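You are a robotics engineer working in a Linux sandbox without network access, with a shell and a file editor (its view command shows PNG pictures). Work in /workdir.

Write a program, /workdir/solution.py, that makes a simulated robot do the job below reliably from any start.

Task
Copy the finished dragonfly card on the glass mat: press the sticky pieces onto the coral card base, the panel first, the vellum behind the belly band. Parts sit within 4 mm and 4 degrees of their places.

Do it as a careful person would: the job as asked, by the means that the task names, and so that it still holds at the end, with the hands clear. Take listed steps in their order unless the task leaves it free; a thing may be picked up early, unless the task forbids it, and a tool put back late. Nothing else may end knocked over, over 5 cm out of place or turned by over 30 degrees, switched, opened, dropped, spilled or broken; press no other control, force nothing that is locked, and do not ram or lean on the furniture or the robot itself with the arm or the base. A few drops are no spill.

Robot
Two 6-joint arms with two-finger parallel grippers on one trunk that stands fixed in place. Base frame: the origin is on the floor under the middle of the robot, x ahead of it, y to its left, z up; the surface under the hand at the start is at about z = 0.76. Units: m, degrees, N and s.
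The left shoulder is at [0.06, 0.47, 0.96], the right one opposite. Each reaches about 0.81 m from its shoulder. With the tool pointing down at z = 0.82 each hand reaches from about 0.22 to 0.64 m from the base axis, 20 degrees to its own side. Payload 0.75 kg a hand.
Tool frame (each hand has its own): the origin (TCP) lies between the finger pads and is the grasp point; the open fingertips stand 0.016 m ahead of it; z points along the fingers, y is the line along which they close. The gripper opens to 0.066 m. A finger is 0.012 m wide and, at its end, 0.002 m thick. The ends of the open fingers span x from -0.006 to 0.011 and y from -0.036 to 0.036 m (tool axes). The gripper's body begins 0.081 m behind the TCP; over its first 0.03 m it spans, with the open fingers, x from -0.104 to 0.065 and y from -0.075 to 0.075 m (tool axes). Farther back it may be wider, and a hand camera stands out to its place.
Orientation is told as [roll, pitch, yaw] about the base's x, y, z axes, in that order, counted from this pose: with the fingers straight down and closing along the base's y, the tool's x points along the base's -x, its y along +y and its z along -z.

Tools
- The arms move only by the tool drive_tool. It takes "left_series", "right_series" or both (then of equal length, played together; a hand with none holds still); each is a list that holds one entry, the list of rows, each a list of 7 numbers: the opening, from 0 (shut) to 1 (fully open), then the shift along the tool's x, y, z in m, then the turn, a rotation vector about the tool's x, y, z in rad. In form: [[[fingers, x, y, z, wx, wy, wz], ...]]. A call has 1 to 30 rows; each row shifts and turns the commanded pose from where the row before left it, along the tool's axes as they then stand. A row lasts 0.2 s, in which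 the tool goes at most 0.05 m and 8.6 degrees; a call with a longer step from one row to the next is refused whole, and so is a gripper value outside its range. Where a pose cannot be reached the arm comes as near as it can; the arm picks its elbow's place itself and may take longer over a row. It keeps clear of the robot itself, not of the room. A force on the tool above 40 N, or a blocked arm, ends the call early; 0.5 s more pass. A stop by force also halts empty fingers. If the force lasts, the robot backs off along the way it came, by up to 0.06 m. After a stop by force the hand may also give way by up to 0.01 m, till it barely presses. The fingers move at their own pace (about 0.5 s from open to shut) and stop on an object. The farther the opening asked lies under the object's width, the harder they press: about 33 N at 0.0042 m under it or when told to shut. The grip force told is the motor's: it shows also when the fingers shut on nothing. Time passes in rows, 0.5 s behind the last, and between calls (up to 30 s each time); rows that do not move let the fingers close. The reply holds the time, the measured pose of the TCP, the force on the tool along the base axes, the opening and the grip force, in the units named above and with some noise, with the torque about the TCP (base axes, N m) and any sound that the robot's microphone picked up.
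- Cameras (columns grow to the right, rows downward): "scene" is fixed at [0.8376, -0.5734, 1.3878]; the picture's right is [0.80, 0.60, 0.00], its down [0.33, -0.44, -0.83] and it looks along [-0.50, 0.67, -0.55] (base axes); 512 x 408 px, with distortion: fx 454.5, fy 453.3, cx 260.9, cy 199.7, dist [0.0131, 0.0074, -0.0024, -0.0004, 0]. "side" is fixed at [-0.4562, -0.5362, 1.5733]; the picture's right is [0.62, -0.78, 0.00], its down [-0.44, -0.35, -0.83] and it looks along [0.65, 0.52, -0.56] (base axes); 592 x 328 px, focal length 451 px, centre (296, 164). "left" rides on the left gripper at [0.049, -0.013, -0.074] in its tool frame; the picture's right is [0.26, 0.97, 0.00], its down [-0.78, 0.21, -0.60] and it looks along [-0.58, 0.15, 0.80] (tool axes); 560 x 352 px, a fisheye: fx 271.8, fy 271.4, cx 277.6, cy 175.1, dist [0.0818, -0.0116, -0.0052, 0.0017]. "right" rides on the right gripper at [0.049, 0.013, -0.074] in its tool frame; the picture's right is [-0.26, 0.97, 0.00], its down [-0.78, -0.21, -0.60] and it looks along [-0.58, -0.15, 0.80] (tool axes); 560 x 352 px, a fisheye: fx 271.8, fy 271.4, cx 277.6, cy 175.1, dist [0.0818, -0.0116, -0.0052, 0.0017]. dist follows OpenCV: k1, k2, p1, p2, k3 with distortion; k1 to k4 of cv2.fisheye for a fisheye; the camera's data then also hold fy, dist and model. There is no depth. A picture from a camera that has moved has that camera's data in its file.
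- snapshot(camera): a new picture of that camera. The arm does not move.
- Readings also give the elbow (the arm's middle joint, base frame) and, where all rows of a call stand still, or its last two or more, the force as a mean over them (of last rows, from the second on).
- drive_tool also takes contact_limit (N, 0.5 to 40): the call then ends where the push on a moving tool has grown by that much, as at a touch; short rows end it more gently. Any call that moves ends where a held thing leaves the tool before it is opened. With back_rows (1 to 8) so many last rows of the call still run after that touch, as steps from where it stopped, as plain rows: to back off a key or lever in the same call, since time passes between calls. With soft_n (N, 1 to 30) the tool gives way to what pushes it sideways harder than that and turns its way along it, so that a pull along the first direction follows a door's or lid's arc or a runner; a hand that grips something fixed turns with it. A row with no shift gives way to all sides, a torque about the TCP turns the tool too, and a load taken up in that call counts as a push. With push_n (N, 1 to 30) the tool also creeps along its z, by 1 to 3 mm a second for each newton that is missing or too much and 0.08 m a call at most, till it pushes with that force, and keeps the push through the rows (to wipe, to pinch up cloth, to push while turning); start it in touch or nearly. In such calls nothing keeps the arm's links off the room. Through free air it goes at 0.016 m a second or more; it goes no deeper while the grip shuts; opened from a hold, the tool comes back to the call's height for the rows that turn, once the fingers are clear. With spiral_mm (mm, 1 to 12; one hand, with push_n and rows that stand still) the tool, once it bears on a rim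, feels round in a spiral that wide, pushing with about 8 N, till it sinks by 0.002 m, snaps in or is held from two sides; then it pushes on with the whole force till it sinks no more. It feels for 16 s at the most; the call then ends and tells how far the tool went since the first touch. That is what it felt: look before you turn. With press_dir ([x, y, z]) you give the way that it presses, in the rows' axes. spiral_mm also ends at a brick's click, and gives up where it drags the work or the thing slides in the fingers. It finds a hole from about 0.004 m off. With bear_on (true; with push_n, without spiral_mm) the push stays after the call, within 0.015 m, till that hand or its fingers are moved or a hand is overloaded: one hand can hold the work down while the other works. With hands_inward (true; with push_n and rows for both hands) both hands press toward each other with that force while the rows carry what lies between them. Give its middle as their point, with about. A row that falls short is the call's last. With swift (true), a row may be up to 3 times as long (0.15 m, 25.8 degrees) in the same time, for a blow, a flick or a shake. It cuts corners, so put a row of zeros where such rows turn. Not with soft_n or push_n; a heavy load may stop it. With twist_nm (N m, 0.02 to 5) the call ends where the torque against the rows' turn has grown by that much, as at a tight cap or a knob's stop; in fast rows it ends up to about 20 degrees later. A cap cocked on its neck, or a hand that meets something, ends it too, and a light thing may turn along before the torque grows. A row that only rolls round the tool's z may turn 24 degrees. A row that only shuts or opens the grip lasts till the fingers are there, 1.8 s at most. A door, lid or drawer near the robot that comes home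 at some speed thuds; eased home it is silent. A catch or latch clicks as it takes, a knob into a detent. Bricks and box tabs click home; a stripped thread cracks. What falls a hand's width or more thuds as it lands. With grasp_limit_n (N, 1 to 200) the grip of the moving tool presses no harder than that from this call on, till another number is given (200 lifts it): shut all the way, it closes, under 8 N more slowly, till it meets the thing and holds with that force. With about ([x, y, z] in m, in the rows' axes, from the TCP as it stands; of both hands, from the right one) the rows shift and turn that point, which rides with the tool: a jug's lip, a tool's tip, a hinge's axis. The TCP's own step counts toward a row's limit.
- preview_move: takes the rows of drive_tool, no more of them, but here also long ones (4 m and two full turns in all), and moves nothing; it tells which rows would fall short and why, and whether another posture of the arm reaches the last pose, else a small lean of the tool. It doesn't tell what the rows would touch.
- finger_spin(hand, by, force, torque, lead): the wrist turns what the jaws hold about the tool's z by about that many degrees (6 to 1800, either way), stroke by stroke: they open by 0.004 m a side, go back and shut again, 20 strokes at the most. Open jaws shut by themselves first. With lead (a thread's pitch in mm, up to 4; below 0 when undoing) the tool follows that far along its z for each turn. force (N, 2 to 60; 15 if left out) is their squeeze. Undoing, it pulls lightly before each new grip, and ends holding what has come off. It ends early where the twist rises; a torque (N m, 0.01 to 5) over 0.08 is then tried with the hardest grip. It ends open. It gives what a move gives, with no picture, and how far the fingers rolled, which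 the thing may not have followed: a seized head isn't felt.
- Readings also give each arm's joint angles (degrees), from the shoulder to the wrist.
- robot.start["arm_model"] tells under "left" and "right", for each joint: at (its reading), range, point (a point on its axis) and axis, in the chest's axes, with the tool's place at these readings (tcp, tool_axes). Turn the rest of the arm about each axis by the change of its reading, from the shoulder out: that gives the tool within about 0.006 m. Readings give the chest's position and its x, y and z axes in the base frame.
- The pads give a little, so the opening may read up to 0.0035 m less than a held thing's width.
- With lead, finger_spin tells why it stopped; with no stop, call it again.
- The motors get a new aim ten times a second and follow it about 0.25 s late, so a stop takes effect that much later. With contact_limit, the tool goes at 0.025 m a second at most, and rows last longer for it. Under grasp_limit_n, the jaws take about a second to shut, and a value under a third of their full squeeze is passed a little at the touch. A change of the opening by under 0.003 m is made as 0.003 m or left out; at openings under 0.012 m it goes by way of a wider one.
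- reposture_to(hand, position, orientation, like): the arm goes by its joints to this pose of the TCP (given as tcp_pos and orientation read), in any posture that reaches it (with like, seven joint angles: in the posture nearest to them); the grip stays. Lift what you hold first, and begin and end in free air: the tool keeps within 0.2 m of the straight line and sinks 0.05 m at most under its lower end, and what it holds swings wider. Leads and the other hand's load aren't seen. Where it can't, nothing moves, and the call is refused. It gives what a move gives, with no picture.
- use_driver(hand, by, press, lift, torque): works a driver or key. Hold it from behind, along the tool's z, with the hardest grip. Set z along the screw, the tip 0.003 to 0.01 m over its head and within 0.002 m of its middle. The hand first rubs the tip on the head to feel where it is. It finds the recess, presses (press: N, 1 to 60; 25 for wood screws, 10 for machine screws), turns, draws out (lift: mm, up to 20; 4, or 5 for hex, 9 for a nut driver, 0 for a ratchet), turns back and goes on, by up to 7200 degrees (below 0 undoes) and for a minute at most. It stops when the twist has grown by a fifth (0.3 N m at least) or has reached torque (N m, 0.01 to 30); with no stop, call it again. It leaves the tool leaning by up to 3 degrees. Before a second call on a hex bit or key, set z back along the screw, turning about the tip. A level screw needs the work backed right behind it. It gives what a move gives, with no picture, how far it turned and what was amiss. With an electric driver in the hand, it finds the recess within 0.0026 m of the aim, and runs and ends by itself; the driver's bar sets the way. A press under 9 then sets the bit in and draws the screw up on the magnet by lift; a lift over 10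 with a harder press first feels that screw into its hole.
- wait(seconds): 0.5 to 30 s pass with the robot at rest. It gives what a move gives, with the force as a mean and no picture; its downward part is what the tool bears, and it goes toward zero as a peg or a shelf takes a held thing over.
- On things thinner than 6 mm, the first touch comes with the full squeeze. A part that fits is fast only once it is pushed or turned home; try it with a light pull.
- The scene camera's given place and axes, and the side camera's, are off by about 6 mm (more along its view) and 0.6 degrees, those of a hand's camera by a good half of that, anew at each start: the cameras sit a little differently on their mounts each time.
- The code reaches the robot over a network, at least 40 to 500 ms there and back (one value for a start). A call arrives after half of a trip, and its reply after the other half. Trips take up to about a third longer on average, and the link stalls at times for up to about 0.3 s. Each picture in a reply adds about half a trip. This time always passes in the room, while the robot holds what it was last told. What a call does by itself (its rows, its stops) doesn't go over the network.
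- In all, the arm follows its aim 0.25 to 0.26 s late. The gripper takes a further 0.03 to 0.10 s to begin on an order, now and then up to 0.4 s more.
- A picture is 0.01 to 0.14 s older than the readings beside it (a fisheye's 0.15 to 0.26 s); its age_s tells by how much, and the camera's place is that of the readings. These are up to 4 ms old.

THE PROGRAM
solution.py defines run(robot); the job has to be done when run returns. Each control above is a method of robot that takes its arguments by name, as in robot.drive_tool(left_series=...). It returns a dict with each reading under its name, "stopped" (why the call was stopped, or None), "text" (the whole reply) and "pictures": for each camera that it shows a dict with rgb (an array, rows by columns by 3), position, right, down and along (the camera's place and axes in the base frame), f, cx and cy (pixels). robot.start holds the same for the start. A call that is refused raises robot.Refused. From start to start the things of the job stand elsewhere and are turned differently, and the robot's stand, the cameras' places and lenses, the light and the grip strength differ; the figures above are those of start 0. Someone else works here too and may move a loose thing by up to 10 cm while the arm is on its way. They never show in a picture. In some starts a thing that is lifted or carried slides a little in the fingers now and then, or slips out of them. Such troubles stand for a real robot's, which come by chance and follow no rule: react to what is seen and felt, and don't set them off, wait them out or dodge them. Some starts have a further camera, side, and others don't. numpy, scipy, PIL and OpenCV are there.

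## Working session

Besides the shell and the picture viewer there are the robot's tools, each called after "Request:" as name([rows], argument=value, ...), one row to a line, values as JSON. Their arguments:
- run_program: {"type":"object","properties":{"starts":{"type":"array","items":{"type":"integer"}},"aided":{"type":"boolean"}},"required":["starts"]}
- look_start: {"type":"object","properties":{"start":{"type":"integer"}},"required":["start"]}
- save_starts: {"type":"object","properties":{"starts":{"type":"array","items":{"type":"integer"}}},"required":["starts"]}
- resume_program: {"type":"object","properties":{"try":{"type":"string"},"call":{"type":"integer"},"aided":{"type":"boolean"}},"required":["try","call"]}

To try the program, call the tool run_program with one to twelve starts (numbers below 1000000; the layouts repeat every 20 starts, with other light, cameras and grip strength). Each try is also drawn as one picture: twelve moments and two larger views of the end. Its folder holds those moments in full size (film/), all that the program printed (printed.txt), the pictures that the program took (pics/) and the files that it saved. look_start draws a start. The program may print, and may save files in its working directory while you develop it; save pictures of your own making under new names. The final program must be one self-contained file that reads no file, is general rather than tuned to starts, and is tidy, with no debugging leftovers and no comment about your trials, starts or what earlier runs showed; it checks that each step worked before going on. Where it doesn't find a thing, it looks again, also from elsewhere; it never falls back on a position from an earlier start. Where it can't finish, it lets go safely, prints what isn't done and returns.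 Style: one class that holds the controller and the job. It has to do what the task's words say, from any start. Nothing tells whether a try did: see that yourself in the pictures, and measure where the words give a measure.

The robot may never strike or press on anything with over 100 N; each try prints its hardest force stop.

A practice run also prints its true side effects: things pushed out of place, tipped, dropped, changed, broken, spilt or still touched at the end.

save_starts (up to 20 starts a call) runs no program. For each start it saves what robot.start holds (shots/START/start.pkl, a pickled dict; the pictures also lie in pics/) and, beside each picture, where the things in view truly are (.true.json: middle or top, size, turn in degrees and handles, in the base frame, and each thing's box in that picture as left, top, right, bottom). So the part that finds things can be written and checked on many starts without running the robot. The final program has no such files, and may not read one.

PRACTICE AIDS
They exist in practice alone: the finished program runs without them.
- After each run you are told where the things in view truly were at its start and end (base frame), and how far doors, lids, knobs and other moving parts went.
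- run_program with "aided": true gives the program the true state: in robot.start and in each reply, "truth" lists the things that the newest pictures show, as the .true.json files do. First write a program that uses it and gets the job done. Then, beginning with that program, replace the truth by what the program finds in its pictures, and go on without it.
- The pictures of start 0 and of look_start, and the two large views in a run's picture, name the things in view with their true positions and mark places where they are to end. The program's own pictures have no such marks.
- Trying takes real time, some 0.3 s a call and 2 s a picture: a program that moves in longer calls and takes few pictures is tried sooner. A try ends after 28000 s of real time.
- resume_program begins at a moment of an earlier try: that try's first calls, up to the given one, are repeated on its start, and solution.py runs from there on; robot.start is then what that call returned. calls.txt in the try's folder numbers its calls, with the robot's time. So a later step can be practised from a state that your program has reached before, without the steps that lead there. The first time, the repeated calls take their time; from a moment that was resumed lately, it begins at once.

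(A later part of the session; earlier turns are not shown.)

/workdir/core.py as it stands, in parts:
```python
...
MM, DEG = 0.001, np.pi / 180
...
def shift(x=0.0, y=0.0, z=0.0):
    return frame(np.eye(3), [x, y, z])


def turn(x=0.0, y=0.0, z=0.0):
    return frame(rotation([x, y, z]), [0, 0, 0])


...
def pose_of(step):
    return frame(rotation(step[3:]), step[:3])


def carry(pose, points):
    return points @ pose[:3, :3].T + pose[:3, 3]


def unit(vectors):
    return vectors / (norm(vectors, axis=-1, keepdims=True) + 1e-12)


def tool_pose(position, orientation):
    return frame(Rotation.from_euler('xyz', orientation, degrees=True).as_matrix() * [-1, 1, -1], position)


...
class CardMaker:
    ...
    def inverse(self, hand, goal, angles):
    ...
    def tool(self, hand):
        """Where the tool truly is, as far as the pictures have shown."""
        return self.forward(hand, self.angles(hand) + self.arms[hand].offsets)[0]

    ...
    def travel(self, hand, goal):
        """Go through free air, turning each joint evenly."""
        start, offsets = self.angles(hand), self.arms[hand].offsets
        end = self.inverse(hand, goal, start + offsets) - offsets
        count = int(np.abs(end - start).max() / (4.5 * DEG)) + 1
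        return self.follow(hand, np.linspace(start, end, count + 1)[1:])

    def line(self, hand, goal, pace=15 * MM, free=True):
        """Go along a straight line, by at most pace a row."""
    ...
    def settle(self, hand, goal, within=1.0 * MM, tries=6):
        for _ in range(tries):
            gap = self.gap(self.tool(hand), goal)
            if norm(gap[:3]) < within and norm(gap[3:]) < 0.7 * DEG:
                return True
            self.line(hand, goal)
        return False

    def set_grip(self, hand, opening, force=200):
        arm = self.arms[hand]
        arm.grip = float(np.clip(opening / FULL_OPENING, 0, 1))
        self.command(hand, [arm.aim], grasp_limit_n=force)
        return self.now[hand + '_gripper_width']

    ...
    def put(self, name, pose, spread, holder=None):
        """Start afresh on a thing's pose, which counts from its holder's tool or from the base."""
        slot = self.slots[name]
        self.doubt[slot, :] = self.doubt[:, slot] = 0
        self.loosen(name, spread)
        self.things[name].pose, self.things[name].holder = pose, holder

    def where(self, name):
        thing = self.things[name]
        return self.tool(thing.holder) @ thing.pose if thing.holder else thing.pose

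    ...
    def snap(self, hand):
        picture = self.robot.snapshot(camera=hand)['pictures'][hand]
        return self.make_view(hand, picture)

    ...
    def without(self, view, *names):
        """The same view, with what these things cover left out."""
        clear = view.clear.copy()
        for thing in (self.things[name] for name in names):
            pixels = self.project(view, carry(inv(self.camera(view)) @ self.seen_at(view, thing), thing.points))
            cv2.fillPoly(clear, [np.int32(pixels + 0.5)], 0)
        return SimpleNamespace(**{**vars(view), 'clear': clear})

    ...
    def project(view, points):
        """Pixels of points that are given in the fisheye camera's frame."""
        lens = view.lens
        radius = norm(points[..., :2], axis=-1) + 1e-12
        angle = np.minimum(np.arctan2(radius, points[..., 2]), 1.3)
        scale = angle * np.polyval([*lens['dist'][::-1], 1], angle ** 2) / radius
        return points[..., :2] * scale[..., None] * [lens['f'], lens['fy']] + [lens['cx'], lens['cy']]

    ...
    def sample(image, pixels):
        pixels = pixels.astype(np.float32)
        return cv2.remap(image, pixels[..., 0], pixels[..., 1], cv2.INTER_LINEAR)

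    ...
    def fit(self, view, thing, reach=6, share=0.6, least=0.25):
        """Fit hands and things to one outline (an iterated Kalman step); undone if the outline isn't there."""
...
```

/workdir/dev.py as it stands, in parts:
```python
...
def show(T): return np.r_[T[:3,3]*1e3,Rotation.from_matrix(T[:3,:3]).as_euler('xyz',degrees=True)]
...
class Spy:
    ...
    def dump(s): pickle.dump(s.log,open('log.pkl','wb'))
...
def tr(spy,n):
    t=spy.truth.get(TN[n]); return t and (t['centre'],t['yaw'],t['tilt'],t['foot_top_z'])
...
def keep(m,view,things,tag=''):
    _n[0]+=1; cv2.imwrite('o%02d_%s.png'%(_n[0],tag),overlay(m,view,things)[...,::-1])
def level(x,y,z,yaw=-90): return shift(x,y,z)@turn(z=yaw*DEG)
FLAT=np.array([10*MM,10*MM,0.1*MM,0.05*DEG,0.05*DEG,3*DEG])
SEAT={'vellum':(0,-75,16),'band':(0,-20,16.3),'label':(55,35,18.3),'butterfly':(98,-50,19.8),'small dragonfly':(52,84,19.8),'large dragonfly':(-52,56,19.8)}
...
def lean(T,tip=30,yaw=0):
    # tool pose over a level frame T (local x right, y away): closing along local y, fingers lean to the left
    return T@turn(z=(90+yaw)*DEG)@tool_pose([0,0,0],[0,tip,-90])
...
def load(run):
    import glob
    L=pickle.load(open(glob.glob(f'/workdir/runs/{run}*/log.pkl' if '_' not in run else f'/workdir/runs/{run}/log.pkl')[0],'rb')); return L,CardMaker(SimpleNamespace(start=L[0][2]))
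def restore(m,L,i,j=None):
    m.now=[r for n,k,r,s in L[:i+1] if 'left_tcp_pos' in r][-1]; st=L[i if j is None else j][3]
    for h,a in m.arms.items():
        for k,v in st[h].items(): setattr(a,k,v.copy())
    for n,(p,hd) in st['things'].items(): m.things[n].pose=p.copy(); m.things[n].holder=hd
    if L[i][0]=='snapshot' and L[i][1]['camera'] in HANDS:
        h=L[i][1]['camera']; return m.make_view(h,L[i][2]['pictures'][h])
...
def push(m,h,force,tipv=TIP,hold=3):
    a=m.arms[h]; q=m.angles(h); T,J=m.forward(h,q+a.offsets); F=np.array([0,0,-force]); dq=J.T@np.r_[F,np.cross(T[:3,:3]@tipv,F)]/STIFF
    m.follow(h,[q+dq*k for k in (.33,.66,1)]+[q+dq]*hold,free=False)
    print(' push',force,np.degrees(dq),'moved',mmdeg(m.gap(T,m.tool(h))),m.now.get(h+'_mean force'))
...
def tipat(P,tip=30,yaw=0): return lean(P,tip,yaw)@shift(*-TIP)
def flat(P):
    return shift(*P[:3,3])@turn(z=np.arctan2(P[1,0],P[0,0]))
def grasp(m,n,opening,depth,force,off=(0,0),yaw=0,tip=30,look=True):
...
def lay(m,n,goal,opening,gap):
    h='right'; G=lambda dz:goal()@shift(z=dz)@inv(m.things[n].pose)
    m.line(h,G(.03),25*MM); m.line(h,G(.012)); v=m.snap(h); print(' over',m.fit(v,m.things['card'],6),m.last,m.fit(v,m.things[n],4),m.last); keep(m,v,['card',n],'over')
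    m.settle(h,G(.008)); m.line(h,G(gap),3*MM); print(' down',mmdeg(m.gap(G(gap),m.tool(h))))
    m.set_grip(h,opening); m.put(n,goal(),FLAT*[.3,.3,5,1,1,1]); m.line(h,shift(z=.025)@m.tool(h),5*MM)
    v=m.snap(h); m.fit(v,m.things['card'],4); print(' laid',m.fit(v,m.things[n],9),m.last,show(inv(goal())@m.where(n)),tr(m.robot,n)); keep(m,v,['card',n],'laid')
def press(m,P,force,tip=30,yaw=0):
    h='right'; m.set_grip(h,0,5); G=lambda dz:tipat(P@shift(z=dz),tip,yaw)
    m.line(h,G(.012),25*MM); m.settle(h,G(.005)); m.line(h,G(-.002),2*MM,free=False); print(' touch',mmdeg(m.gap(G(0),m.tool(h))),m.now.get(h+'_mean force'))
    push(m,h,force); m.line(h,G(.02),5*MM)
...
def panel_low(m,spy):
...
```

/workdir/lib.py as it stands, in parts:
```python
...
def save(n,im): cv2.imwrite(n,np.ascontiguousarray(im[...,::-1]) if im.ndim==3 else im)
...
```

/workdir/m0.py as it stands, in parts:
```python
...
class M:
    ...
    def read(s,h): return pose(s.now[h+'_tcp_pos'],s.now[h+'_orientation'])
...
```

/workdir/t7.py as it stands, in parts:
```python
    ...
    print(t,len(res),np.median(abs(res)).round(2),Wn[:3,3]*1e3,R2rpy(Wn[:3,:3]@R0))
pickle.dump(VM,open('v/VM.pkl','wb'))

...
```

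View /workdir/v/a.png

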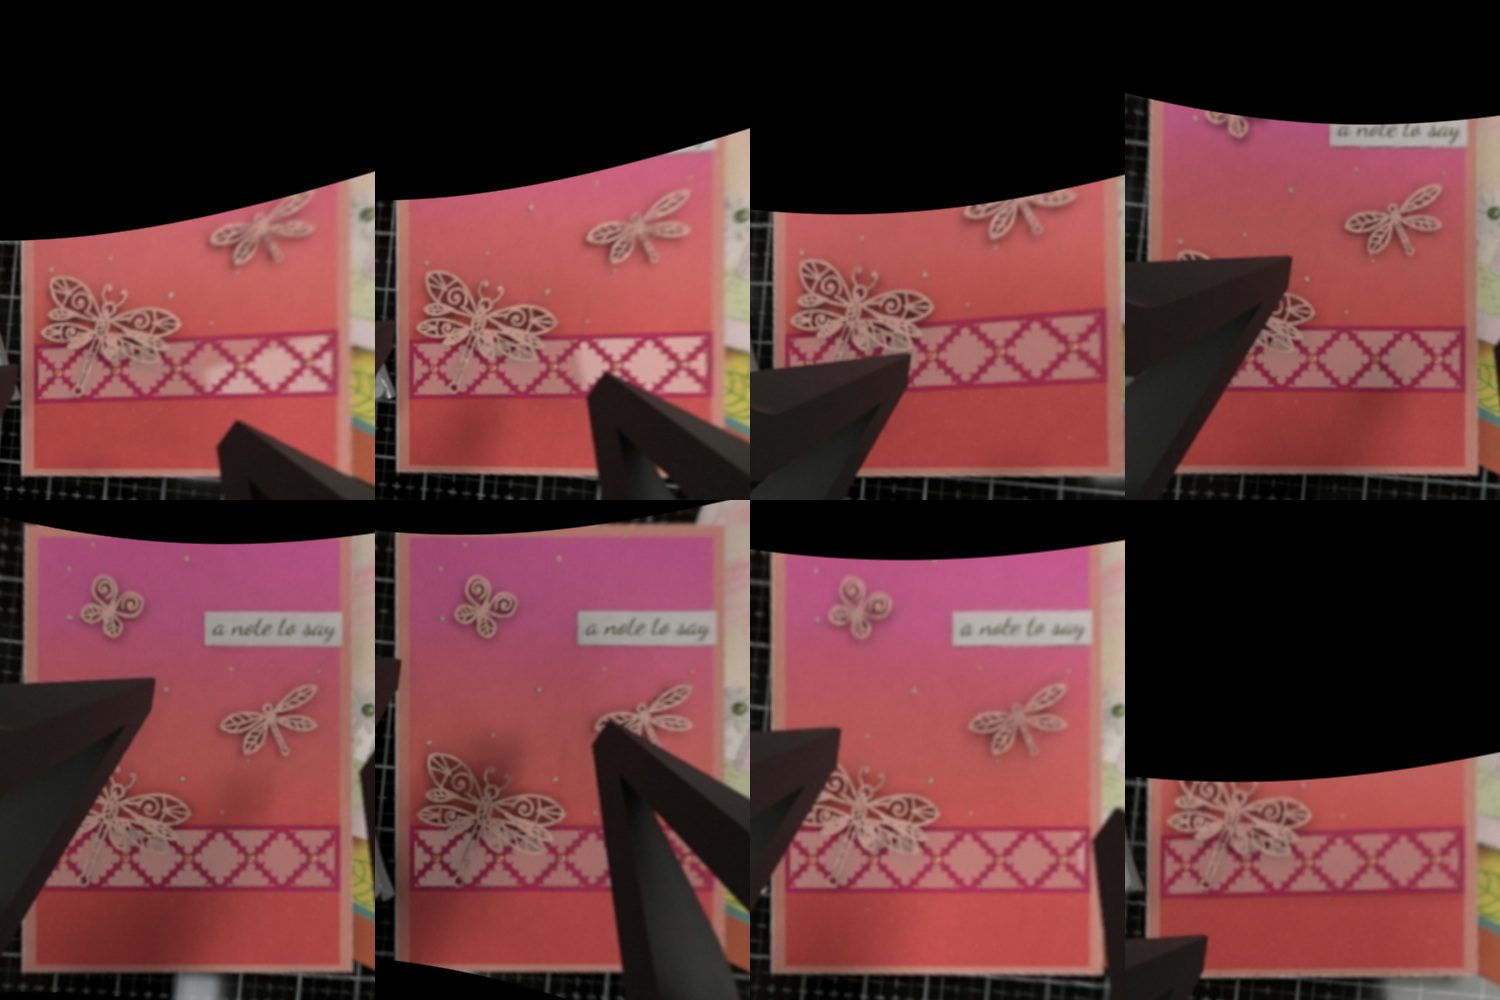

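```bash
cd /workdir; python -c "
import cv2
im=cv2.imread('runs/018_start0/film.png'); print(im.shape)
h=im.shape[0]; cv2.imwrite('v/b.png',im[int(h*0.55):])
"; ls runs/018_start0/film; python - <<'E'
import json
for s in (0,7):
  import glob
  for f in sorted(glob.glob(f'/workdir/shots/{s}/pics/*.true.json')):
    d=json.load(open(f)); print(f, list(d.keys()), [t['name'] for t in d['things']][:30], {k for t in d['things'] for k in t})
E
```

```text
(1000, 1280, 3)
00_0s.png
01_21s.png
02_36s.png
03_52s.png
04_70s.png
05_83s.png
06_102s.png
07_114s.png
08_136s.png
09_163s.png
10_181s.png
11_212s.png
/workdir/shots/0/pics/000_left.true.json ['time_s', 'things'] ['embossed coral panel', 'vellum strip', 'pearled belly band', 'sentiment label', 'die-cut butterfly', 'small dragonfly', 'large dragonfly', 'topper board', 'coral card base', 'card platform', 'yellow blending tool', 'pink dye pad lid', 'pink dye ink pad', 'coral dye pad lid', 'panel board', 'coral dye ink pad'] {'name', 'yaw', 'foot_top_z', 'box', 'size', 'centre', 'tilt'}
/workdir/shots/0/pics/000_right.true.json ['time_s', 'things'] ['embossed coral panel', 'vellum strip', 'pearled belly band', 'sentiment label', 'die-cut butterfly', 'small dragonfly', 'large dragonfly', 'topper board', 'coral card base', 'card platform', 'yellow blending tool', 'pink dye pad lid', 'pink dye ink pad', 'coral dye pad lid', 'panel board', 'coral dye ink pad'] {'name', 'yaw', 'foot_top_z', 'box', 'size', 'centre', 'tilt'}
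/workdir/shots/0/pics/000_scene.true.json ['time_s', 'things'] ['embossed coral panel', 'vellum strip', 'pearled belly band', 'sentiment label', 'die-cut butterfly', 'small dragonfly', 'large dragonfly', 'topper board', 'coral card base', 'card platform', 'yellow blending tool', 'pink dye pad lid', 'pink dye ink pad', 'coral dye pad lid', 'panel board', 'coral dye ink pad'] {'name', 'yaw', 'foot_top_z', 'box', 'size', 'centre', 'tilt'}
/workdir/shots/0/pics/000_side.true.json ['time_s', 'things'] ['embossed coral panel', 'vellum strip', 'pearled belly band', 'sentiment label', 'die-cut butterfly', 'small dragonfly', 'large dragonfly', 'topper board', 'coral card base', 'card platform', 'yellow blending tool', 'pink dye pad lid', 'pink dye ink pad', 'coral dye pad lid', 'panel board', 'coral dye ink pad'] {'name', 'yaw', 'foot_top_z', 'box', 'size', 'centre', 'tilt'}
/workdir/shots/7/pics/000_left.true.json ['time_s', 'things'] ['embossed coral panel', 'vellum strip', 'pearled belly band', 'sentiment label', 'die-cut butterfly', 'small dragonfly', 'large dragonfly', 'coral card base', 'card platform', 'topper board', 'panel board', 'yellow blending tool', 'pink dye pad lid', 'pink dye ink pad', 'coral dye pad lid', 'coral dye ink pad'] {'name', 'yaw', 'foot_top_z', 'box', 'size', 'centre', 'tilt'}
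/workdir/shots/7/pics/000_right.true.json ['time_s', 'things'] ['embossed coral panel', 'vellum strip', 'pearled belly band', 'sentiment label', 'die-cut butterfly', 'small dragonfly', 'large dragonfly', 'coral card base', 'card platform', 'topper board', 'panel board', 'yellow blending tool', 'pink dye pad lid', 'pink dye ink pad', 'coral dye pad lid', 'coral dye ink pad'] {'name', 'yaw', 'foot_top_z', 'box', 'size', 'centre', 'tilt'}
/workdir/shots/7/pics/000_scene.true.json ['time_s', 'things'] ['embossed coral panel', 'vellum strip', 'pearled belly band', 'sentiment label', 'die-cut butterfly', 'small dragonfly', 'large dragonfly', 'coral card base', 'card platform', 'topper board', 'panel board', 'yellow blending tool', 'pink dye pad lid', 'pink dye ink pad', 'coral dye pad lid', 'coral dye ink pad'] {'name', 'yaw', 'foot_top_z', 'box', 'size', 'centre', 'tilt'}
/workdir/shots/7/pics/000_side.true.json ['time_s', 'things'] ['embossed coral panel', 'vellum strip', 'pearled belly band', 'sentiment label', 'die-cut butterfly', 'small dragonfly', 'large dragonfly', 'coral card base', 'card platform', 'topper board', 'panel board', 'yellow blending tool', 'pink dye pad lid', 'pink dye ink pad', 'coral dye pad lid', 'coral dye ink pad'] {'name', 'yaw', 'foot_top_z', 'box', 'size', 'centre', 'tilt'}
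```

View /workdir/v/b.png

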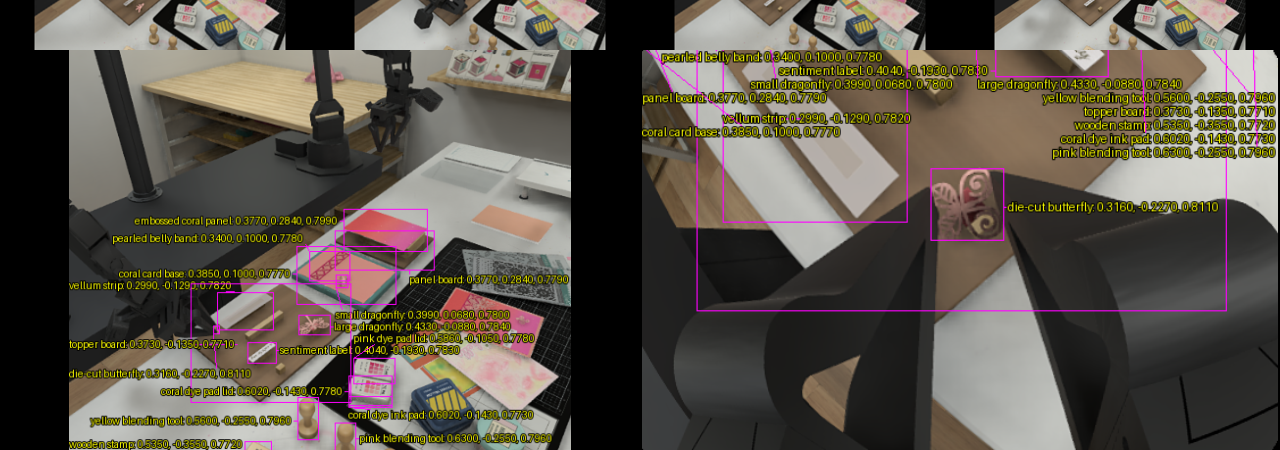

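```bash
cd /workdir; cat > t14.py <<'E'
import lib
exec(open('core.py').read()); exec(open('dev.py').read())
from scipy.optimize import least_squares
VM=pickle.load(open('v/VM.pkl','rb'))
L,m=load('018')
names=['card','panel','band','label','large dragonfly','small dragonfly','butterfly']
col={'card':(1,-.7,0),'panel':(0,-1,0),'band':(0,-1,0),'label':(0,1,0)}
# x y z yaw sx sy
P={'card':[0,0,0,0,1,1],'panel':[0,0,.5,0,1,1],'band':[0,-44,1,0,1,.92],'label':[34,48.5,2,0,1,1],'large dragonfly':[-28.5,-29,2,0,1,1],'small dragonfly':[31.4,12,2,0,1,1],'butterfly':[-30.9,57.3,2,0,1,1]}
P={k:np.array(v,float) for k,v in P.items()}
Ts=[T for t,p,T,_ in VM]
def pts(n,x,P3): return carry(shift(*x[:3]*MM)@turn(z=x[3]*DEG),P3*[x[4],x[5],1])
def edges(i,n,reach):
    t,p,_,mask=VM[i]; th=m.things[n]; v=SimpleNamespace(lens=p); f=lambda q:m.project(v,carry(Ts[i],pts(n,P[n],q)))
    px,ah,ou=f(th.points),f(th.points+1e-4*th.tangents),f(th.points+1e-4*th.normals)
    ah=unit(ah-px); ac=ah[:,::-1]*[-1,1]; ac*=np.sign((ac*(ou-px)).sum(1,keepdims=True))
    off=np.arange(-reach-1,reach+1.1,.5); pr=px[:,None]+off[:,None]*ac[:,None]
    im=p['rgb'].astype(np.float32)@np.float32(col.get(n,(0,1,0))); prof=m.sample(im,pr); ok=(m.sample(mask.astype(np.float32)/mask.max(),pr)>.99).all(1)
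    fall=prof[:,:-4]-prof[:,4:]; off=off[2:-2]; b=fall[:,1:-1].argmax(1)+1; a,pk,c=(fall[np.arange(len(b)),b+k] for k in(-1,0,1))
    ok&=(pk>8)&(a<=pk)&(c<=pk)&(a+c<2*pk-1e-3)
    d=off[b]+.25*(a-c)/np.minimum(a+c-2*pk,-1e-3)
    return th.points[ok],(px+d[:,None]*ac)[ok],ac[ok]
use=[3,4,5,6]
def solve(use,reach,free):
    E={(i,n):edges(i,n,reach) for i in use for n in names}
    T0=list(Ts); fn=[n for n in names[1:]] if free else []
    x0=np.r_[np.zeros(6*len(use)),np.concatenate([P[n] for n in fn]) if fn else []]
    def res(x):
        for k,i in enumerate(use): Ts[i]=T0[i]@pose_of(x[6*k:6*k+6]*[MM,MM,MM,DEG,DEG,DEG])
        for k,n in enumerate(fn): P[n]=x[6*len(use)+6*k:][:6].copy()
        r=[((m.project(SimpleNamespace(lens=VM[i][1]),carry(Ts[i],pts(n,P[n],X)))-U)*A).sum(1) for (i,n),(X,U,A) in E.items()]
        r+=[np.array([(P[n][2]-1.5)/3,(P[n][4]-P[n][5])*(30 if 'fly' in n else 0)]) for n in fn]
        return np.concatenate(r)
    s=least_squares(res,x0,loss='cauchy',f_scale=.4,x_scale='jac',max_nfev=25); res(s.x); return np.median(abs(s.fun)),len(s.fun)
for r in (4,3,2): print(solve(use,r,True))
for n in names: print(n,P[n])
for i in (0,1,2,7):
    for r in (10,7,5,3,2): o=solve([i],r,False)
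    print(i,o)
for r in (3,2,2): print(solve([0,1,3,4,5,6,7],r,True))
for n in names: print(n,P[n])
def rect(p,T,c,w,h,g,z):
    xs=np.arange(-w/2,w/2,g)+c[0]; ys=-np.arange(-h/2,h/2,g)+c[1]
    G=np.stack([*np.meshgrid(xs,ys),np.full((len(ys),len(xs)),z)],-1)
    return m.sample(p['rgb'],m.project(SimpleNamespace(lens=p),carry(T,G)))
ims=[]
for i in (1,4,5):
    im=rect(VM[i][1],Ts[i],(0,0),.14,.19,.00025,.002)
    for n in names:
        for u in pts(n,P[n],m.things[n].points): cv2.circle(im,(int(280+u[0]*4e3),int(380-u[1]*4e3)),1,(0,255,0))
    ims.append(im)
lib.save('v/a.png',np.hstack(ims))
E
time python t14.py
```

```text
(np.float64(0.16957615787945068), 2169)
(np.float64(0.16271584828209068), 2228)
(np.float64(0.1592236815388967), 2269)
card [0. 0. 0. 0. 1. 1.]
panel [ 0.05 -0.87  0.36 -0.07  1.    1.  ]
band [  0.   -44.43   0.8   -0.07   1.     1.  ]
label [34.27 48.38  1.31 -0.2   1.01  1.02]
large dragonfly [-28.57 -28.62   2.55  -0.03   1.01   1.02]
small dragonfly [32.03 11.45  2.3  -0.48  1.02  1.02]
butterfly [-30.7   56.71   2.21   0.01   1.02   1.03]
0 (np.float64(0.20338182902577728), 454)
1 (np.float64(0.18894796591521568), 464)
2 (np.float64(0.1565126334473399), 345)
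7 (np.float64(0.19934453279804093), 315)
(np.float64(0.17090565958182033), 3459)
(np.float64(0.16750847030534705), 3501)
(np.float64(0.1683058825041164), 3497)
card [0. 0. 0. 0. 1. 1.]
panel [ 0.06 -0.88  0.62 -0.08  1.    1.  ]
band [  0.04 -44.4    0.84  -0.09   1.     1.  ]
label [34.25 48.29  1.49 -0.21  1.01  1.02]
large dragonfly [-28.49 -28.61   2.65   0.02   1.01   1.02]
small dragonfly [32.03 11.42  2.4  -0.53  1.02  1.03]
butterfly [-30.62  56.62   2.41  -0.01   1.02   1.03]
real	0m7.468s
user	0m11.136s
sys	0m0.127s
```

View /workdir/v/a.png

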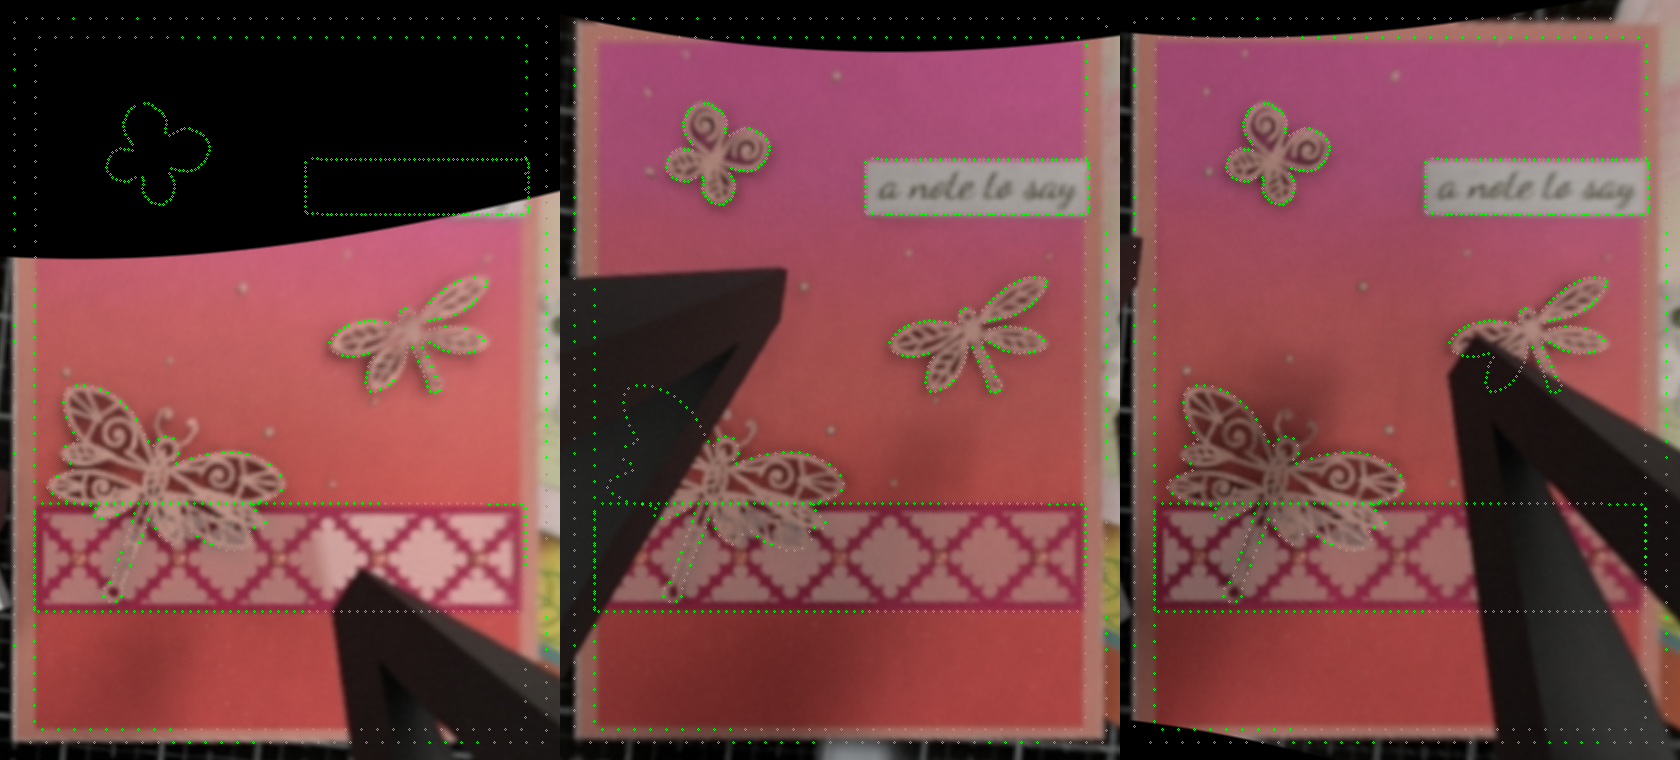

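```bash
cd /workdir; cat >> dev.py <<'E'
def panel_all(m,spy):
    h='left'; panel_low(m,spy)
    r='right'; m.set_grip(r,0,5); G=lambda dz:tipat(flat(m.where('panel')@shift(x=.052))@shift(z=dz),35)
    m.travel(r,G(.03)); m.line(r,G(.01)); v=m.snap(r); m.fit(m.without(v,'panel'),m.things['card'],4); m.fit(v,m.things['panel'],4)
    m.settle(r,G(.004)); m.line(r,G(-.001),2*MM,free=False); push(m,r,2)
    m.line(h,shift(y=.016)@m.tool(h),2*MM)
    m.line(h,shift(y=.02,z=.08)@m.tool(h)); m.line(r,G(.05)); m.put('panel',m.where('card')@shift(z=.002),FLAT*[.3,.3,1,1,1,1])
    v=m.snap('right'); print(m.fit(v,m.things['card'],4),m.last,m.fit(v,m.things['panel'],4),m.last,show(inv(m.where('card'))@m.where('panel')),tr(spy,'panel')); keep(m,v,['panel','card'],'end')
PLACE={'vellum':(0,-44,2.5),'band':(0,-44,3.2),'large dragonfly':(-28.5,-28.2,6),'small dragonfly':(32,11.9,6),'label':(34.2,48.7,4.6),'butterfly':(-30.6,57.1,6)}
GR={'vellum':((0,0),0,27),'band':((0,0),0,27),'label':((0,0),0,13.5),'large dragonfly':((-4,-4.8),-23.5,47),'small dragonfly':((2.9,-3.3),22.5,23.4),'butterfly':((-.3,-.6),-31,20)}
PAD={'vellum':(0,0),'band':(0,0),'label':(0,0),'large dragonfly':(-3,5),'small dragonfly':(3,-1),'butterfly':(0,1)}
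E
cat > e13.py <<'E'
def run(robot):
    spy=Spy(robot); m=CardMaker(spy); spy.m=m; h='right'
    try:
        panel_all(m,spy); m.travel('left',tool_pose([.33,.36,1.0],[0,0,0]))
        press(m,flat(m.where('panel')),8,35); m.snap(h); print('pressed',tr(spy,'panel'),tr(spy,'card'))
        for n,depth,force,tip,F in (('vellum',.003,5,30,8),('band',.002,3,30,4),('large dragonfly',.003,5,35,8),('small dragonfly',.003,5,35,2),('label',.002,5,35,4),('butterfly',.003,5,39,8)):
          try:
            off,yaw,w=GR[n]; op=min(.066,(w+18)*MM)
            m.set_grip(h,.066); m.line(h,shift(z=.03)@m.tool(h),25*MM)
            m.travel(h,lean(m.where('board')@shift(SEAT[n][0]*MM,SEAT[n][1]*MM,.1))); v=m.snap(h); m.fit(v,m.things['board'],9)
            m.put(n,m.where('board')@shift(*np.array(SEAT[n])*MM),FLAT*[.1,.1,2,1,1,.5])
            grasp(m,n,op,depth,force,off,yaw,tip)
            goal=lambda:m.where('card')@shift(*np.array(PLACE[n])*MM)
            lay(m,n,goal,min(.066,m.now[h+'_gripper_width']+.012),.001)
            press(m,flat(m.where(n))@shift(*np.array(PAD[n])*MM),F,tip,min(yaw,0)); m.snap(h); print(' PRESSED',F,tr(spy,n),tr(spy,'panel'),tr(spy,'card'))
            if n in('band','small dragonfly','label','large dragonfly'):
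                P=m.where(n); grasp(m,n,op,.002,8,off,yaw,tip,False)
                if m.now[h+'_gripper_width']>(w-3)*MM: print('NOT STUCK'); lay(m,n,goal,min(.066,m.now[h+'_gripper_width']+.012),.001)
                else: m.put(n,P,FLAT*.1)
          except RuntimeError as e: print(e)
    finally: spy.dump()
E
cat core.py dev.py e13.py > solution.py
```

```text
(no output)
```

Request:
run_program(starts=[0], aided=true)

```text
start 0: the program ran to its end; ended at 528 s after 321 calls; force stops 0; side effects: dc fly is still touched; picture: runs/019_start0/film.png
truly, at the start (base frame, m): embossed coral panel middle [0.377, 0.284, 0.799], turned -90.0 degrees; vellum strip middle [0.296, -0.127, 0.782], turned -95.0 degrees; pearled belly band middle [0.351, -0.132, 0.783], turned -95.0 degrees; sentiment label middle [0.401, -0.192, 0.783], turned -95.0 degrees; die-cut butterfly middle [0.312, -0.227, 0.784], turned -95.0 degrees; small dragonfly middle [0.45, -0.194, 0.784], turned -95.0 degrees; large dragonfly middle [0.432, -0.088, 0.784], turned -95.0 degrees; topper board middle [0.371, -0.134, 0.771], turned -95.0 degrees; coral card base middle [0.385, 0.1, 0.777], turned -90.0 degrees; card platform middle [0.385, 0.1, 0.769], turned -90.0 degrees; yellow blending tool middle [0.56, -0.255, 0.796], turned -90.0 degrees; pink dye pad lid middle [0.586, -0.105, 0.778], turned -67.0 degrees; pink dye ink pad middle [0.586, -0.105, 0.773], turned -67.0 degrees; coral dye pad lid middle [0.602, -0.143, 0.778], turned -67.0 degrees; panel board middle [0.377, 0.284, 0.779], turned -90.0 degrees; coral dye ink pad middle [0.602, -0.143, 0.773], turned -67.0 degrees
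truly, at the end (base frame, m): embossed coral panel middle [0.386, 0.1, 0.779], turned -90.0 degrees; vellum strip middle [0.297, -0.126, 0.782], turned -96.0 degrees; pearled belly band middle [0.342, 0.101, 0.78], turned -90.0 degrees; sentiment label middle [0.433, 0.066, 0.781], turned -90.0 degrees; die-cut butterfly middle [0.313, -0.223, 0.811], turned -92.0 degrees; small dragonfly middle [0.395, 0.069, 0.782], turned -90.0 degrees; large dragonfly middle [0.433, -0.087, 0.783], turned -95.0 degrees; topper board middle [0.371, -0.134, 0.771], turned -96.0 degrees; panel board middle [0.377, 0.284, 0.779], turned -90.0 degrees; yellow blending tool middle [0.56, -0.255, 0.796], turned -90.0 degrees; wooden stamp middle [0.535, -0.355, 0.772], turned -82.0 degrees; pink dye pad lid middle [0.586, -0.105, 0.778], turned -67.0 degrees; pink dye ink pad middle [0.586, -0.105, 0.773], turned -67.0 degrees; coral dye pad lid middle [0.602, -0.143, 0.778], turned -67.0 degrees; coral dye ink pad middle [0.602, -0.143, 0.773], turned -67.0 degrees; wooden stamp middle [0.6, -0.34, 0.772], turned -96.0 degrees
truly, parts that move: leaf folder flap turns from 0 (shut) to 178 (open) degrees: -0 at the start, -0 to -0 on the way, -0 at the end; flower folder flap turns from 0 (shut) to 178 (open) degrees: -0 at the start, -0 to -0 on the way, -0 at the end; orange card flap turns from 0 (shut) to 178 (open) degrees: -0 at the start, -0 to -0 on the way, -0 at the end
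8, 0.782], -90.0, 0, [0.78, 0.784])
 touch [ 0.35 -0.74  0.57 -0.18  0.16 -0.31] None
 push 2 [ 0.    0.55  0.18 -0.77  0.17  0.  ] moved [ 0.2   0.24 -0.19 -0.11 -0.08 -0.06] [-4.45, -3.48, 9.71]
 PRESSED 2 ([0.397, 0.068, 0.782], -90.0, 0, [0.78, 0.784]) ([0.385, 0.099, 0.779], -90.0, 0, [0.778, 0.78]) ([0.385, 0.1, 0.777], -90.0, 0, [0.776, 0.778])
small dragonfly hover True (126, 126, 126) [400.52  65.83 784.29   0.01   0.01 -90.24]
 down [-0.18  0.18 -0.74 -0.13 -0.12  0.07]
 first 0.0222
 grip 0.0222 8.7
 lifted True (77, 116, 126) [402.55  66.87 809.55   0.18  -0.13 -90.11] 0.0222 ([0.399, 0.069, 0.808], -89.0, 0, [0.805, 0.81])
NOT STUCK
 over True (54, 54, 156) True (93, 116, 126)
 down [-0.78  0.66  0.97  0.2  -0.    0.25]
 laid True (124, 126, 126) [-0.56 -0.81  0.23 -0.    0.    0.29] ([0.396, 0.069, 0.782], -89.0, 0, [0.78, 0.784])
label hover True (113, 113, 113) [ 403.54 -194.92  784.51    0.      0.02  -95.57]
 down [-0.67 -0.11 -0.26 -0.13  0.13 -0.01]
 first 0.0131
 grip 0.0131 3.3
 lifted False (38, 71, 113) [ 404.6  -195.36  809.82    0.17    0.01  -95.76] 0.0131 ([0.403, -0.192, 0.809], -95.0, 0, [0.808, 0.81])
 over True (62, 62, 156) True (67, 72, 113)
 down [ 0.12 -0.43 -0.39 -0.12  0.3  -0.32]
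 laid True (113, 113, 113) [ 1.22  0.1   0.14 -0.    0.   -0.26] ([0.434, 0.065, 0.781], -90.0, 0, [0.78, 0.782])
 touch [ 0.27 -0.14  0.18  0.02 -0.01 -0.3 ] None
 push 4 [ 0.    1.14  0.37 -1.71  0.36  0.  ] moved [ 0.02 -0.   -0.34 -0.16 -0.38  0.28] [2.11, 3.04, 12.15]
 PRESSED 4 ([0.434, 0.065, 0.781], -90.0, 0, [0.78, 0.782]) ([0.387, 0.1, 0.779], -90.0, 0, [0.778, 0.78]) ([0.386, 0.101, 0.777], -90.0, 0, [0.776, 0.778])
label hover True (113, 113, 113) [436.44  62.23 782.58   0.02   0.   -90.43]
 down [-0.91 -0.21 -0.27  0.01  0.12  0.33]
 first 0.0129
 grip 0.0129 7.4
 lifted True (52, 71, 113) [433.69  62.48 808.5    0.38   1.63 -90.07] 0.0129 ([0.432, 0.066, 0.807], -90.0, 0, [0.806, 0.809])
NOT STUCK
 over True (59, 60, 156) True (67, 70, 113)
 down [-1.09 -0.68 -1.56 -0.36  0.32 -0.02]
 laid True (113, 113, 113) [ 0.69 -1.27  0.25 -0.   -0.    0.19] ([0.433, 0.066, 0.781], -90.0, 0, [0.78, 0.782])
butterfly hover True (81, 88, 88) [ 314.71 -230.16  785.92    0.      0.02  -95.67]
 down [-0.47  0.69 -0.32 -0.03  0.01 -0.02]
 first 0.0184
 grip 0.0184 6.9
 lifted False (18, 58, 88) [ 315.02 -228.09  812.45    0.07    0.3   -95.53] 0.0184 ([0.313, -0.223, 0.811], -92.0, 3, [0.808, 0.814])
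the right hand cannot reach [0.42 0.08 0.82]
```

```bash
cd /workdir; head -n 62 runs/019*/printed.txt | cut -c1-210
```

```text
fingers True (92, 102, 102)
board 0.3226328194141388 True (87, 89, 176) [ 364.79 -134.11  766.     -0.      0.    -94.81]
card 0.6450879573822021 True (122, 123, 156) [382.56  95.14 778.    -0.     0.   -89.18]
fingers True (78, 102, 102)
panel 0.6979901194572449 True (120, 120, 148) True (86, 86, 156) [379.52 279.3  800.    -0.     0.   -90.47]
True (107, 108, 148) True (84, 84, 156)
True (98, 98, 148)
True (64, 66, 148)
[381.35 279.82 800.04  -0.01   0.   -90.52]
True (43, 43, 156) True (85, 118, 148) [ 9.79 -2.12 39.25 -1.1  32.3   0.26] ([0.382, 0.091, 0.82], -89.0, 32, [0.786, 0.853])
True (43, 43, 156) True (83, 125, 148) [10.3   0.94 36.85 -0.23 32.29  0.04] ([0.386, 0.091, 0.818], -89.0, 32, [0.783, 0.853])
edge [3.53 0.78 6.7 ]
low True (49, 55, 156) True (113, 131, 148) [-0.16 -0.32  5.67 -0.05  5.15  0.53] ([0.385, 0.1, 0.785], -89.0, 6, [0.777, 0.792])
 push 2 [ 0.    0.54  0.17 -0.77  0.14  0.  ] moved [-0.36 -0.32 -1.11 -0.08 -0.2   0.33] [-0.46, 0.73, 7.34]
True (50, 52, 156) True (51, 52, 148) [ 0.62  0.88  1.97  0.01 -0.01  0.02] ([0.386, 0.099, 0.779], -90.0, 0, [0.778, 0.78])
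 touch [-0.29 -0.13  0.92  0.11  0.11  0.35] None
 push 8 [ 0.    2.3   0.75 -3.09  0.83  0.  ] moved [-0.01 -0.11 -0.33 -0.55 -1.33  1.  ] [-4.4, -0.33, 16.62]
pressed ([0.386, 0.099, 0.779], -90.0, 0, [0.778, 0.78]) ([0.385, 0.1, 0.777], -90.0, 0, [0.776, 0.778])
vellum hover True (138, 138, 148) [ 298.69 -129.16  782.15    0.     -0.01  -95.11]
 down [ 0.21  1.59  0.98  0.39 -0.13  0.12]
 first 0.0268
 grip 0.0268 3.3
STOPPED 83 stopped in row 4 (right hand): the held thing left the tool; the commanded pose is now the measured one
 lifted False (39, 73, 148) [ 299.25 -129.94  798.16    0.22   -0.07  -95.21] 0.0 ([0.297, -0.127, 0.782], -95.0, 0, [0.781, 0.783])
 over True (39, 39, 156) False (0, 55, 148)
 down [-0.3  -0.4   0.5   0.07  0.27  0.02]
 laid False (10, 93, 148) [ 0.02 -0.    0.   -0.   -0.    0.  ] ([0.297, -0.127, 0.782], -95.0, 0, [0.781, 0.783])
 touch [ 0.83  2.31  0.08  0.51 -0.26  0.06] None
 push 8 [ 0.    2.24  0.73 -2.29  0.92  0.  ] moved [ 0.05  0.41 -0.41 -0.52 -0.93  0.97] [1.08, 1.51, 20.1]
 PRESSED 8 ([0.297, -0.127, 0.782], -95.0, 0, [0.781, 0.783]) ([0.386, 0.099, 0.779], -90.0, 0, [0.778, 0.78]) ([0.385, 0.1, 0.777], -90.0, 0, [0.776, 0.778])
band hover True (139, 139, 148) [ 353.52 -134.53  782.35    0.01    0.    -95.26]
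 down [-0.32 -0.26 -0.87 -0.04  0.24 -0.06]
 first 0.0266
 grip 0.0268 2.5
 lifted True (104, 105, 148) [ 354.03 -135.02  808.81    0.18    0.68  -95.91] 0.0266 ([0.352, -0.131, 0.81], -96.0, 1, [0.809, 0.811])
 over True (41, 45, 156) True (102, 105, 148)
 down [ 0.01 -0.12  2.77  0.14  0.07 -0.26]
 laid True (137, 137, 148) [ 0.13  0.73 -0.49  0.    0.   -0.19] ([0.341, 0.1, 0.78], -90.0, 0, [0.78, 0.781])
 touch [-0.48 -0.2   1.11  0.08  0.2  -0.1 ] None
 push 4 [ 0.    1.11  0.36 -1.14  0.45  0.  ] moved [ 0.25  0.43 -0.25  0.02 -0.29  0.15] [2.71, 5.68, 11.13]
 PRESSED 4 ([0.341, 0.1, 0.78], -90.0, 0, [0.78, 0.781]) ([0.385, 0.099, 0.779], -90.0, 0, [0.778, 0.78]) ([0.384, 0.1, 0.777], -90.0, 0, [0.776, 0.778])
band hover True (130, 137, 148) [344.47  97.37 780.61   0.02   0.02 -90.43]
 down [ 0.82  0.02  1.59  0.12  0.12 -0.06]
 first 0.0262
 grip 0.0262 9.1
 lifted True (109, 110, 148) [345.8   97.28 803.64   0.36   0.39 -90.51] 0.0262 ([0.343, 0.1, 0.804], -90.0, 0, [0.803, 0.805])
NOT STUCK
 over True (45, 50, 156) True (107, 110, 148)
 down [ 0.45 -0.22 -0.22  0.03  0.04 -0.06]
 laid True (148, 148, 148) [ 0.06  0.85 -0.38  0.01  0.   -0.03] ([0.341, 0.1, 0.78], -90.0, 0, [0.78, 0.781])
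large dragonfly hover True (115, 117, 117) [433.66 -90.56 786.04   0.01   0.   -95.42]
 down [ 0.34  0.1   0.07 -0.05 -0.03  0.01]
 first 0.0465
 grip 0.0465 4.3
 lifted True (79, 114, 117) [436.24 -89.7  813.32   0.27   0.97 -95.44] 0.0465 ([0.434, -0.087, 0.812], -95.0, 1, [0.809, 0.815])
the right hand cannot reach [0.35 0.12 0.82]
small dragonfly hover True (125, 126, 126) [ 452.8  -196.74  785.87    0.01    0.    -95.76]
 down [-0.29 -0.16  0.01 -0.12  0.11 -0.09]
 first 0.0224
 grip 0.0224 6.8
 lifted True (85, 115, 126) [ 454.04 -195.99  811.05    0.07    0.31  -95.78] 0.0224 ([0.452, -0.194, 0.81], -96.0, 0, [0.808, 0.812])
 over True (52, 52, 156) True (95, 115, 126)
```

```bash
cd /workdir; cat > t15.py <<'E'
exec(open('core.py').read()); exec(open('dev.py').read())
L,m=load('019')
print(np.degrees(m.arms['right'].limits).T); print(np.degrees(m.arms['left'].limits).T)
for i in range(78,86):
    n,k,r,s=L[i]
    if 'right_tcp_pos' in r: print(i,n,r['time_s'],r['right_tcp_pos'],r['right_gripper_width'],r['right_grasp_force'],r['right_joint angles'],r.get('stopped'))
print(L[83][2]['text'][:900])
restore(m,L,len(L)-1); print('offsets',np.degrees(m.arms['right'].offsets))
C=level(.385,.1,.78)
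for n in GR:
  off,yaw,w=GR[n]
  for tip in (20,25,30,35,39):
    T=tipat(C@shift((PLACE[n][0]+off[0])*MM,(PLACE[n][1]+off[1])*MM,.012),tip,yaw)
    a=m.arms['right']; lim=a.limits.copy(); a.limits=lim*3
    try: print(n,tip,np.degrees(m.inverse('right',T,np.radians([75,60,90,-30,60,0]))))
    except RuntimeError: print(n,tip,'far')
    a.limits=lim
E
python t15.py
```

```text
[[-175. -104.    2. -175. -105. -175.]
 [ 175.   70.  178.  175.  126.  175.]]
[[-175. -104.    2. -175. -105. -175.]
 [ 175.   70.  178.  175.  126.  175.]]
78 drive_tool 141.0 [0.3026, -0.136, 0.7951] 0.0446 0.1 [44.6, 21.4, 0.0, 125.6, 68.9, 21.4, 79.1] None
79 drive_tool 142.4 [0.3006, -0.1352, 0.7949] 0.0446 0.1 [44.9, 21.4, 0.0, 125.7, 68.5, 21.3, 79.6] None
80 drive_tool 143.8 [0.302, -0.1335, 0.7977] 0.0446 0.1 [44.8, 21.2, 0.0, 125.5, 68.8, 21.4, 79.5] None
81 drive_tool 146.2 [0.3021, -0.134, 0.798] 0.0268 3.3 [44.8, 21.1, 0.0, 125.4, 67.7, 21.6, 80.3] None
82 drive_tool 147.3 [0.3022, -0.1337, 0.7982] 0.0268 3.3 [44.8, 21.1, 0.0, 125.3, 67.7, 21.6, 80.3] None
83 drive_tool 149.9 [0.3023, -0.1346, 0.8141] 0.0 0.1 [44.8, 18.3, 0.0, 125.3, 61.2, 22.7, 87.3] stopped in row 4 (right hand): the held thing left the tool; the commanded pose is now the measured one
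85 drive_tool 153.9 [0.3471, 0.094, 0.836] 0.0 23.8 [57.7, 48.3, 0.0, 63.1, 24.8, 44.2, 134.8] None
time_s: 149.9
left_tcp_pos: [0.3286, 0.367, 1.0102]
left_orientation: [1.9, -1.5, -2.7]
left_ft_force: [-1.9, 2.3, -0.1]
left_wrist_torque: [-0.1, 0.01, 0.0]
left_gripper_width: 0.0203
left_grasp_force: 0.2
left_joint angles: [22.6, -13.1, 0.0, 113.8, -2.3, 78.5, 20.3]
left_elbow: [0.051, 0.474, 1.266]
right_tcp_pos: [0.3023, -0.1346, 0.8141]
right_orientation: [-1.5, 31.4, -97.7]
right_ft_force: [-0.8, -2.0, -0.5]
right_wrist_torque: [0.07, 0.14, 0.05]
right_gripper_width: 0.0
right_grasp_force: 0.1
right_joint angles: [44.8, 18.3, 0.0, 125.3, 61.2, 22.7, 87.3]
right_elbow: [0.167, -0.3641, 1.226]
right joints allow a turn about the tool's z of: [90.0, -260.0]
chest position: [0.0001, -0.0001, 0.9601]
chest axes: [[1.0, 0.0, 0.0], [0.0, 1.0, 0.0], [0.0, 0.0, 1.0]]
stopped in row 4 (right hand): the held thing left the tool; the commanded pose is now the measured one
offsets [ 0.82  0.01  0.19 -2.41 -0.9   0.59]
vellum 20 [  60.58   56.44   49.31   11.56   57.16 -214.29]
vellum 25 [  59.7    53.05   57.44   16.51   48.74 -219.  ]
vellum 30 [  58.81   50.59   64.08   23.11   41.36 -225.46]
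vellum 35 [  57.91   48.86   69.68   32.07   35.07 -234.37]
vellum 39 [  57.21   47.91   73.6  -138.48  -30.98  -63.82]
band 20 [  60.58   56.44   49.31   11.56   57.16 -214.29]
band 25 [  59.7    53.05   57.44   16.51   48.74 -219.  ]
band 30 [  58.81   50.59   64.08   23.11   41.36 -225.46]
band 35 [  57.91   48.86   69.68   32.07   35.07 -234.37]
band 39 [  57.21   47.91   73.6  -138.48  -30.98  -63.82]
label 20 [  51.15   65.41   31.46   13.43   67.83 -222.3 ]
label 25 [  50.08   60.3    43.04   18.62   58.34 -227.24]
label 30 [  48.99   57.12   51.07   25.     51.01 -233.36]
label 35 [  47.92   55.     57.35   32.89   45.14 -241.04]
label 39 [  47.08   53.85   61.57 -139.57  -41.41  -68.47]
large dragonfly 20 [  63.88   66.56   29.16    1.     64.26 -182.93]
large dragonfly 25 [  63.8    59.64   44.35    1.47   51.   -183.41]
large dragonfly 30 [  63.72   55.54   54.23    2.16   40.24 -184.09]
large dragonfly 35 [  63.64   52.73   61.91    3.25   30.39 -185.19]
large dragonfly 39 [  63.58   51.14   67.03    4.74   22.9  -186.68]
small dragonfly 20 [ 52.38  63.47  35.34  18.23  71.79 115.53]
small dragonfly 25 [ 50.9   60.65  42.34  23.97  66.44 110.71]
small dragonfly 30 [ 49.43  58.85  47.62  30.24  62.43 105.27]
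small dragonfly 35 [48.   57.77 51.79 36.96 59.54 99.3 ]
small dragonfly 39 [46.89 57.32 54.52 42.59 57.97 94.24]
butterfly 20 far
butterfly 25 far
butterfly 30 [  57.37   76.13   12.91    0.94   60.94 -181.91]
butterfly 35 [  57.32   64.74   37.77    1.43   42.47 -182.47]
butterfly 39 [  57.29   61.34   46.4     1.97   33.25 -183.02]
```

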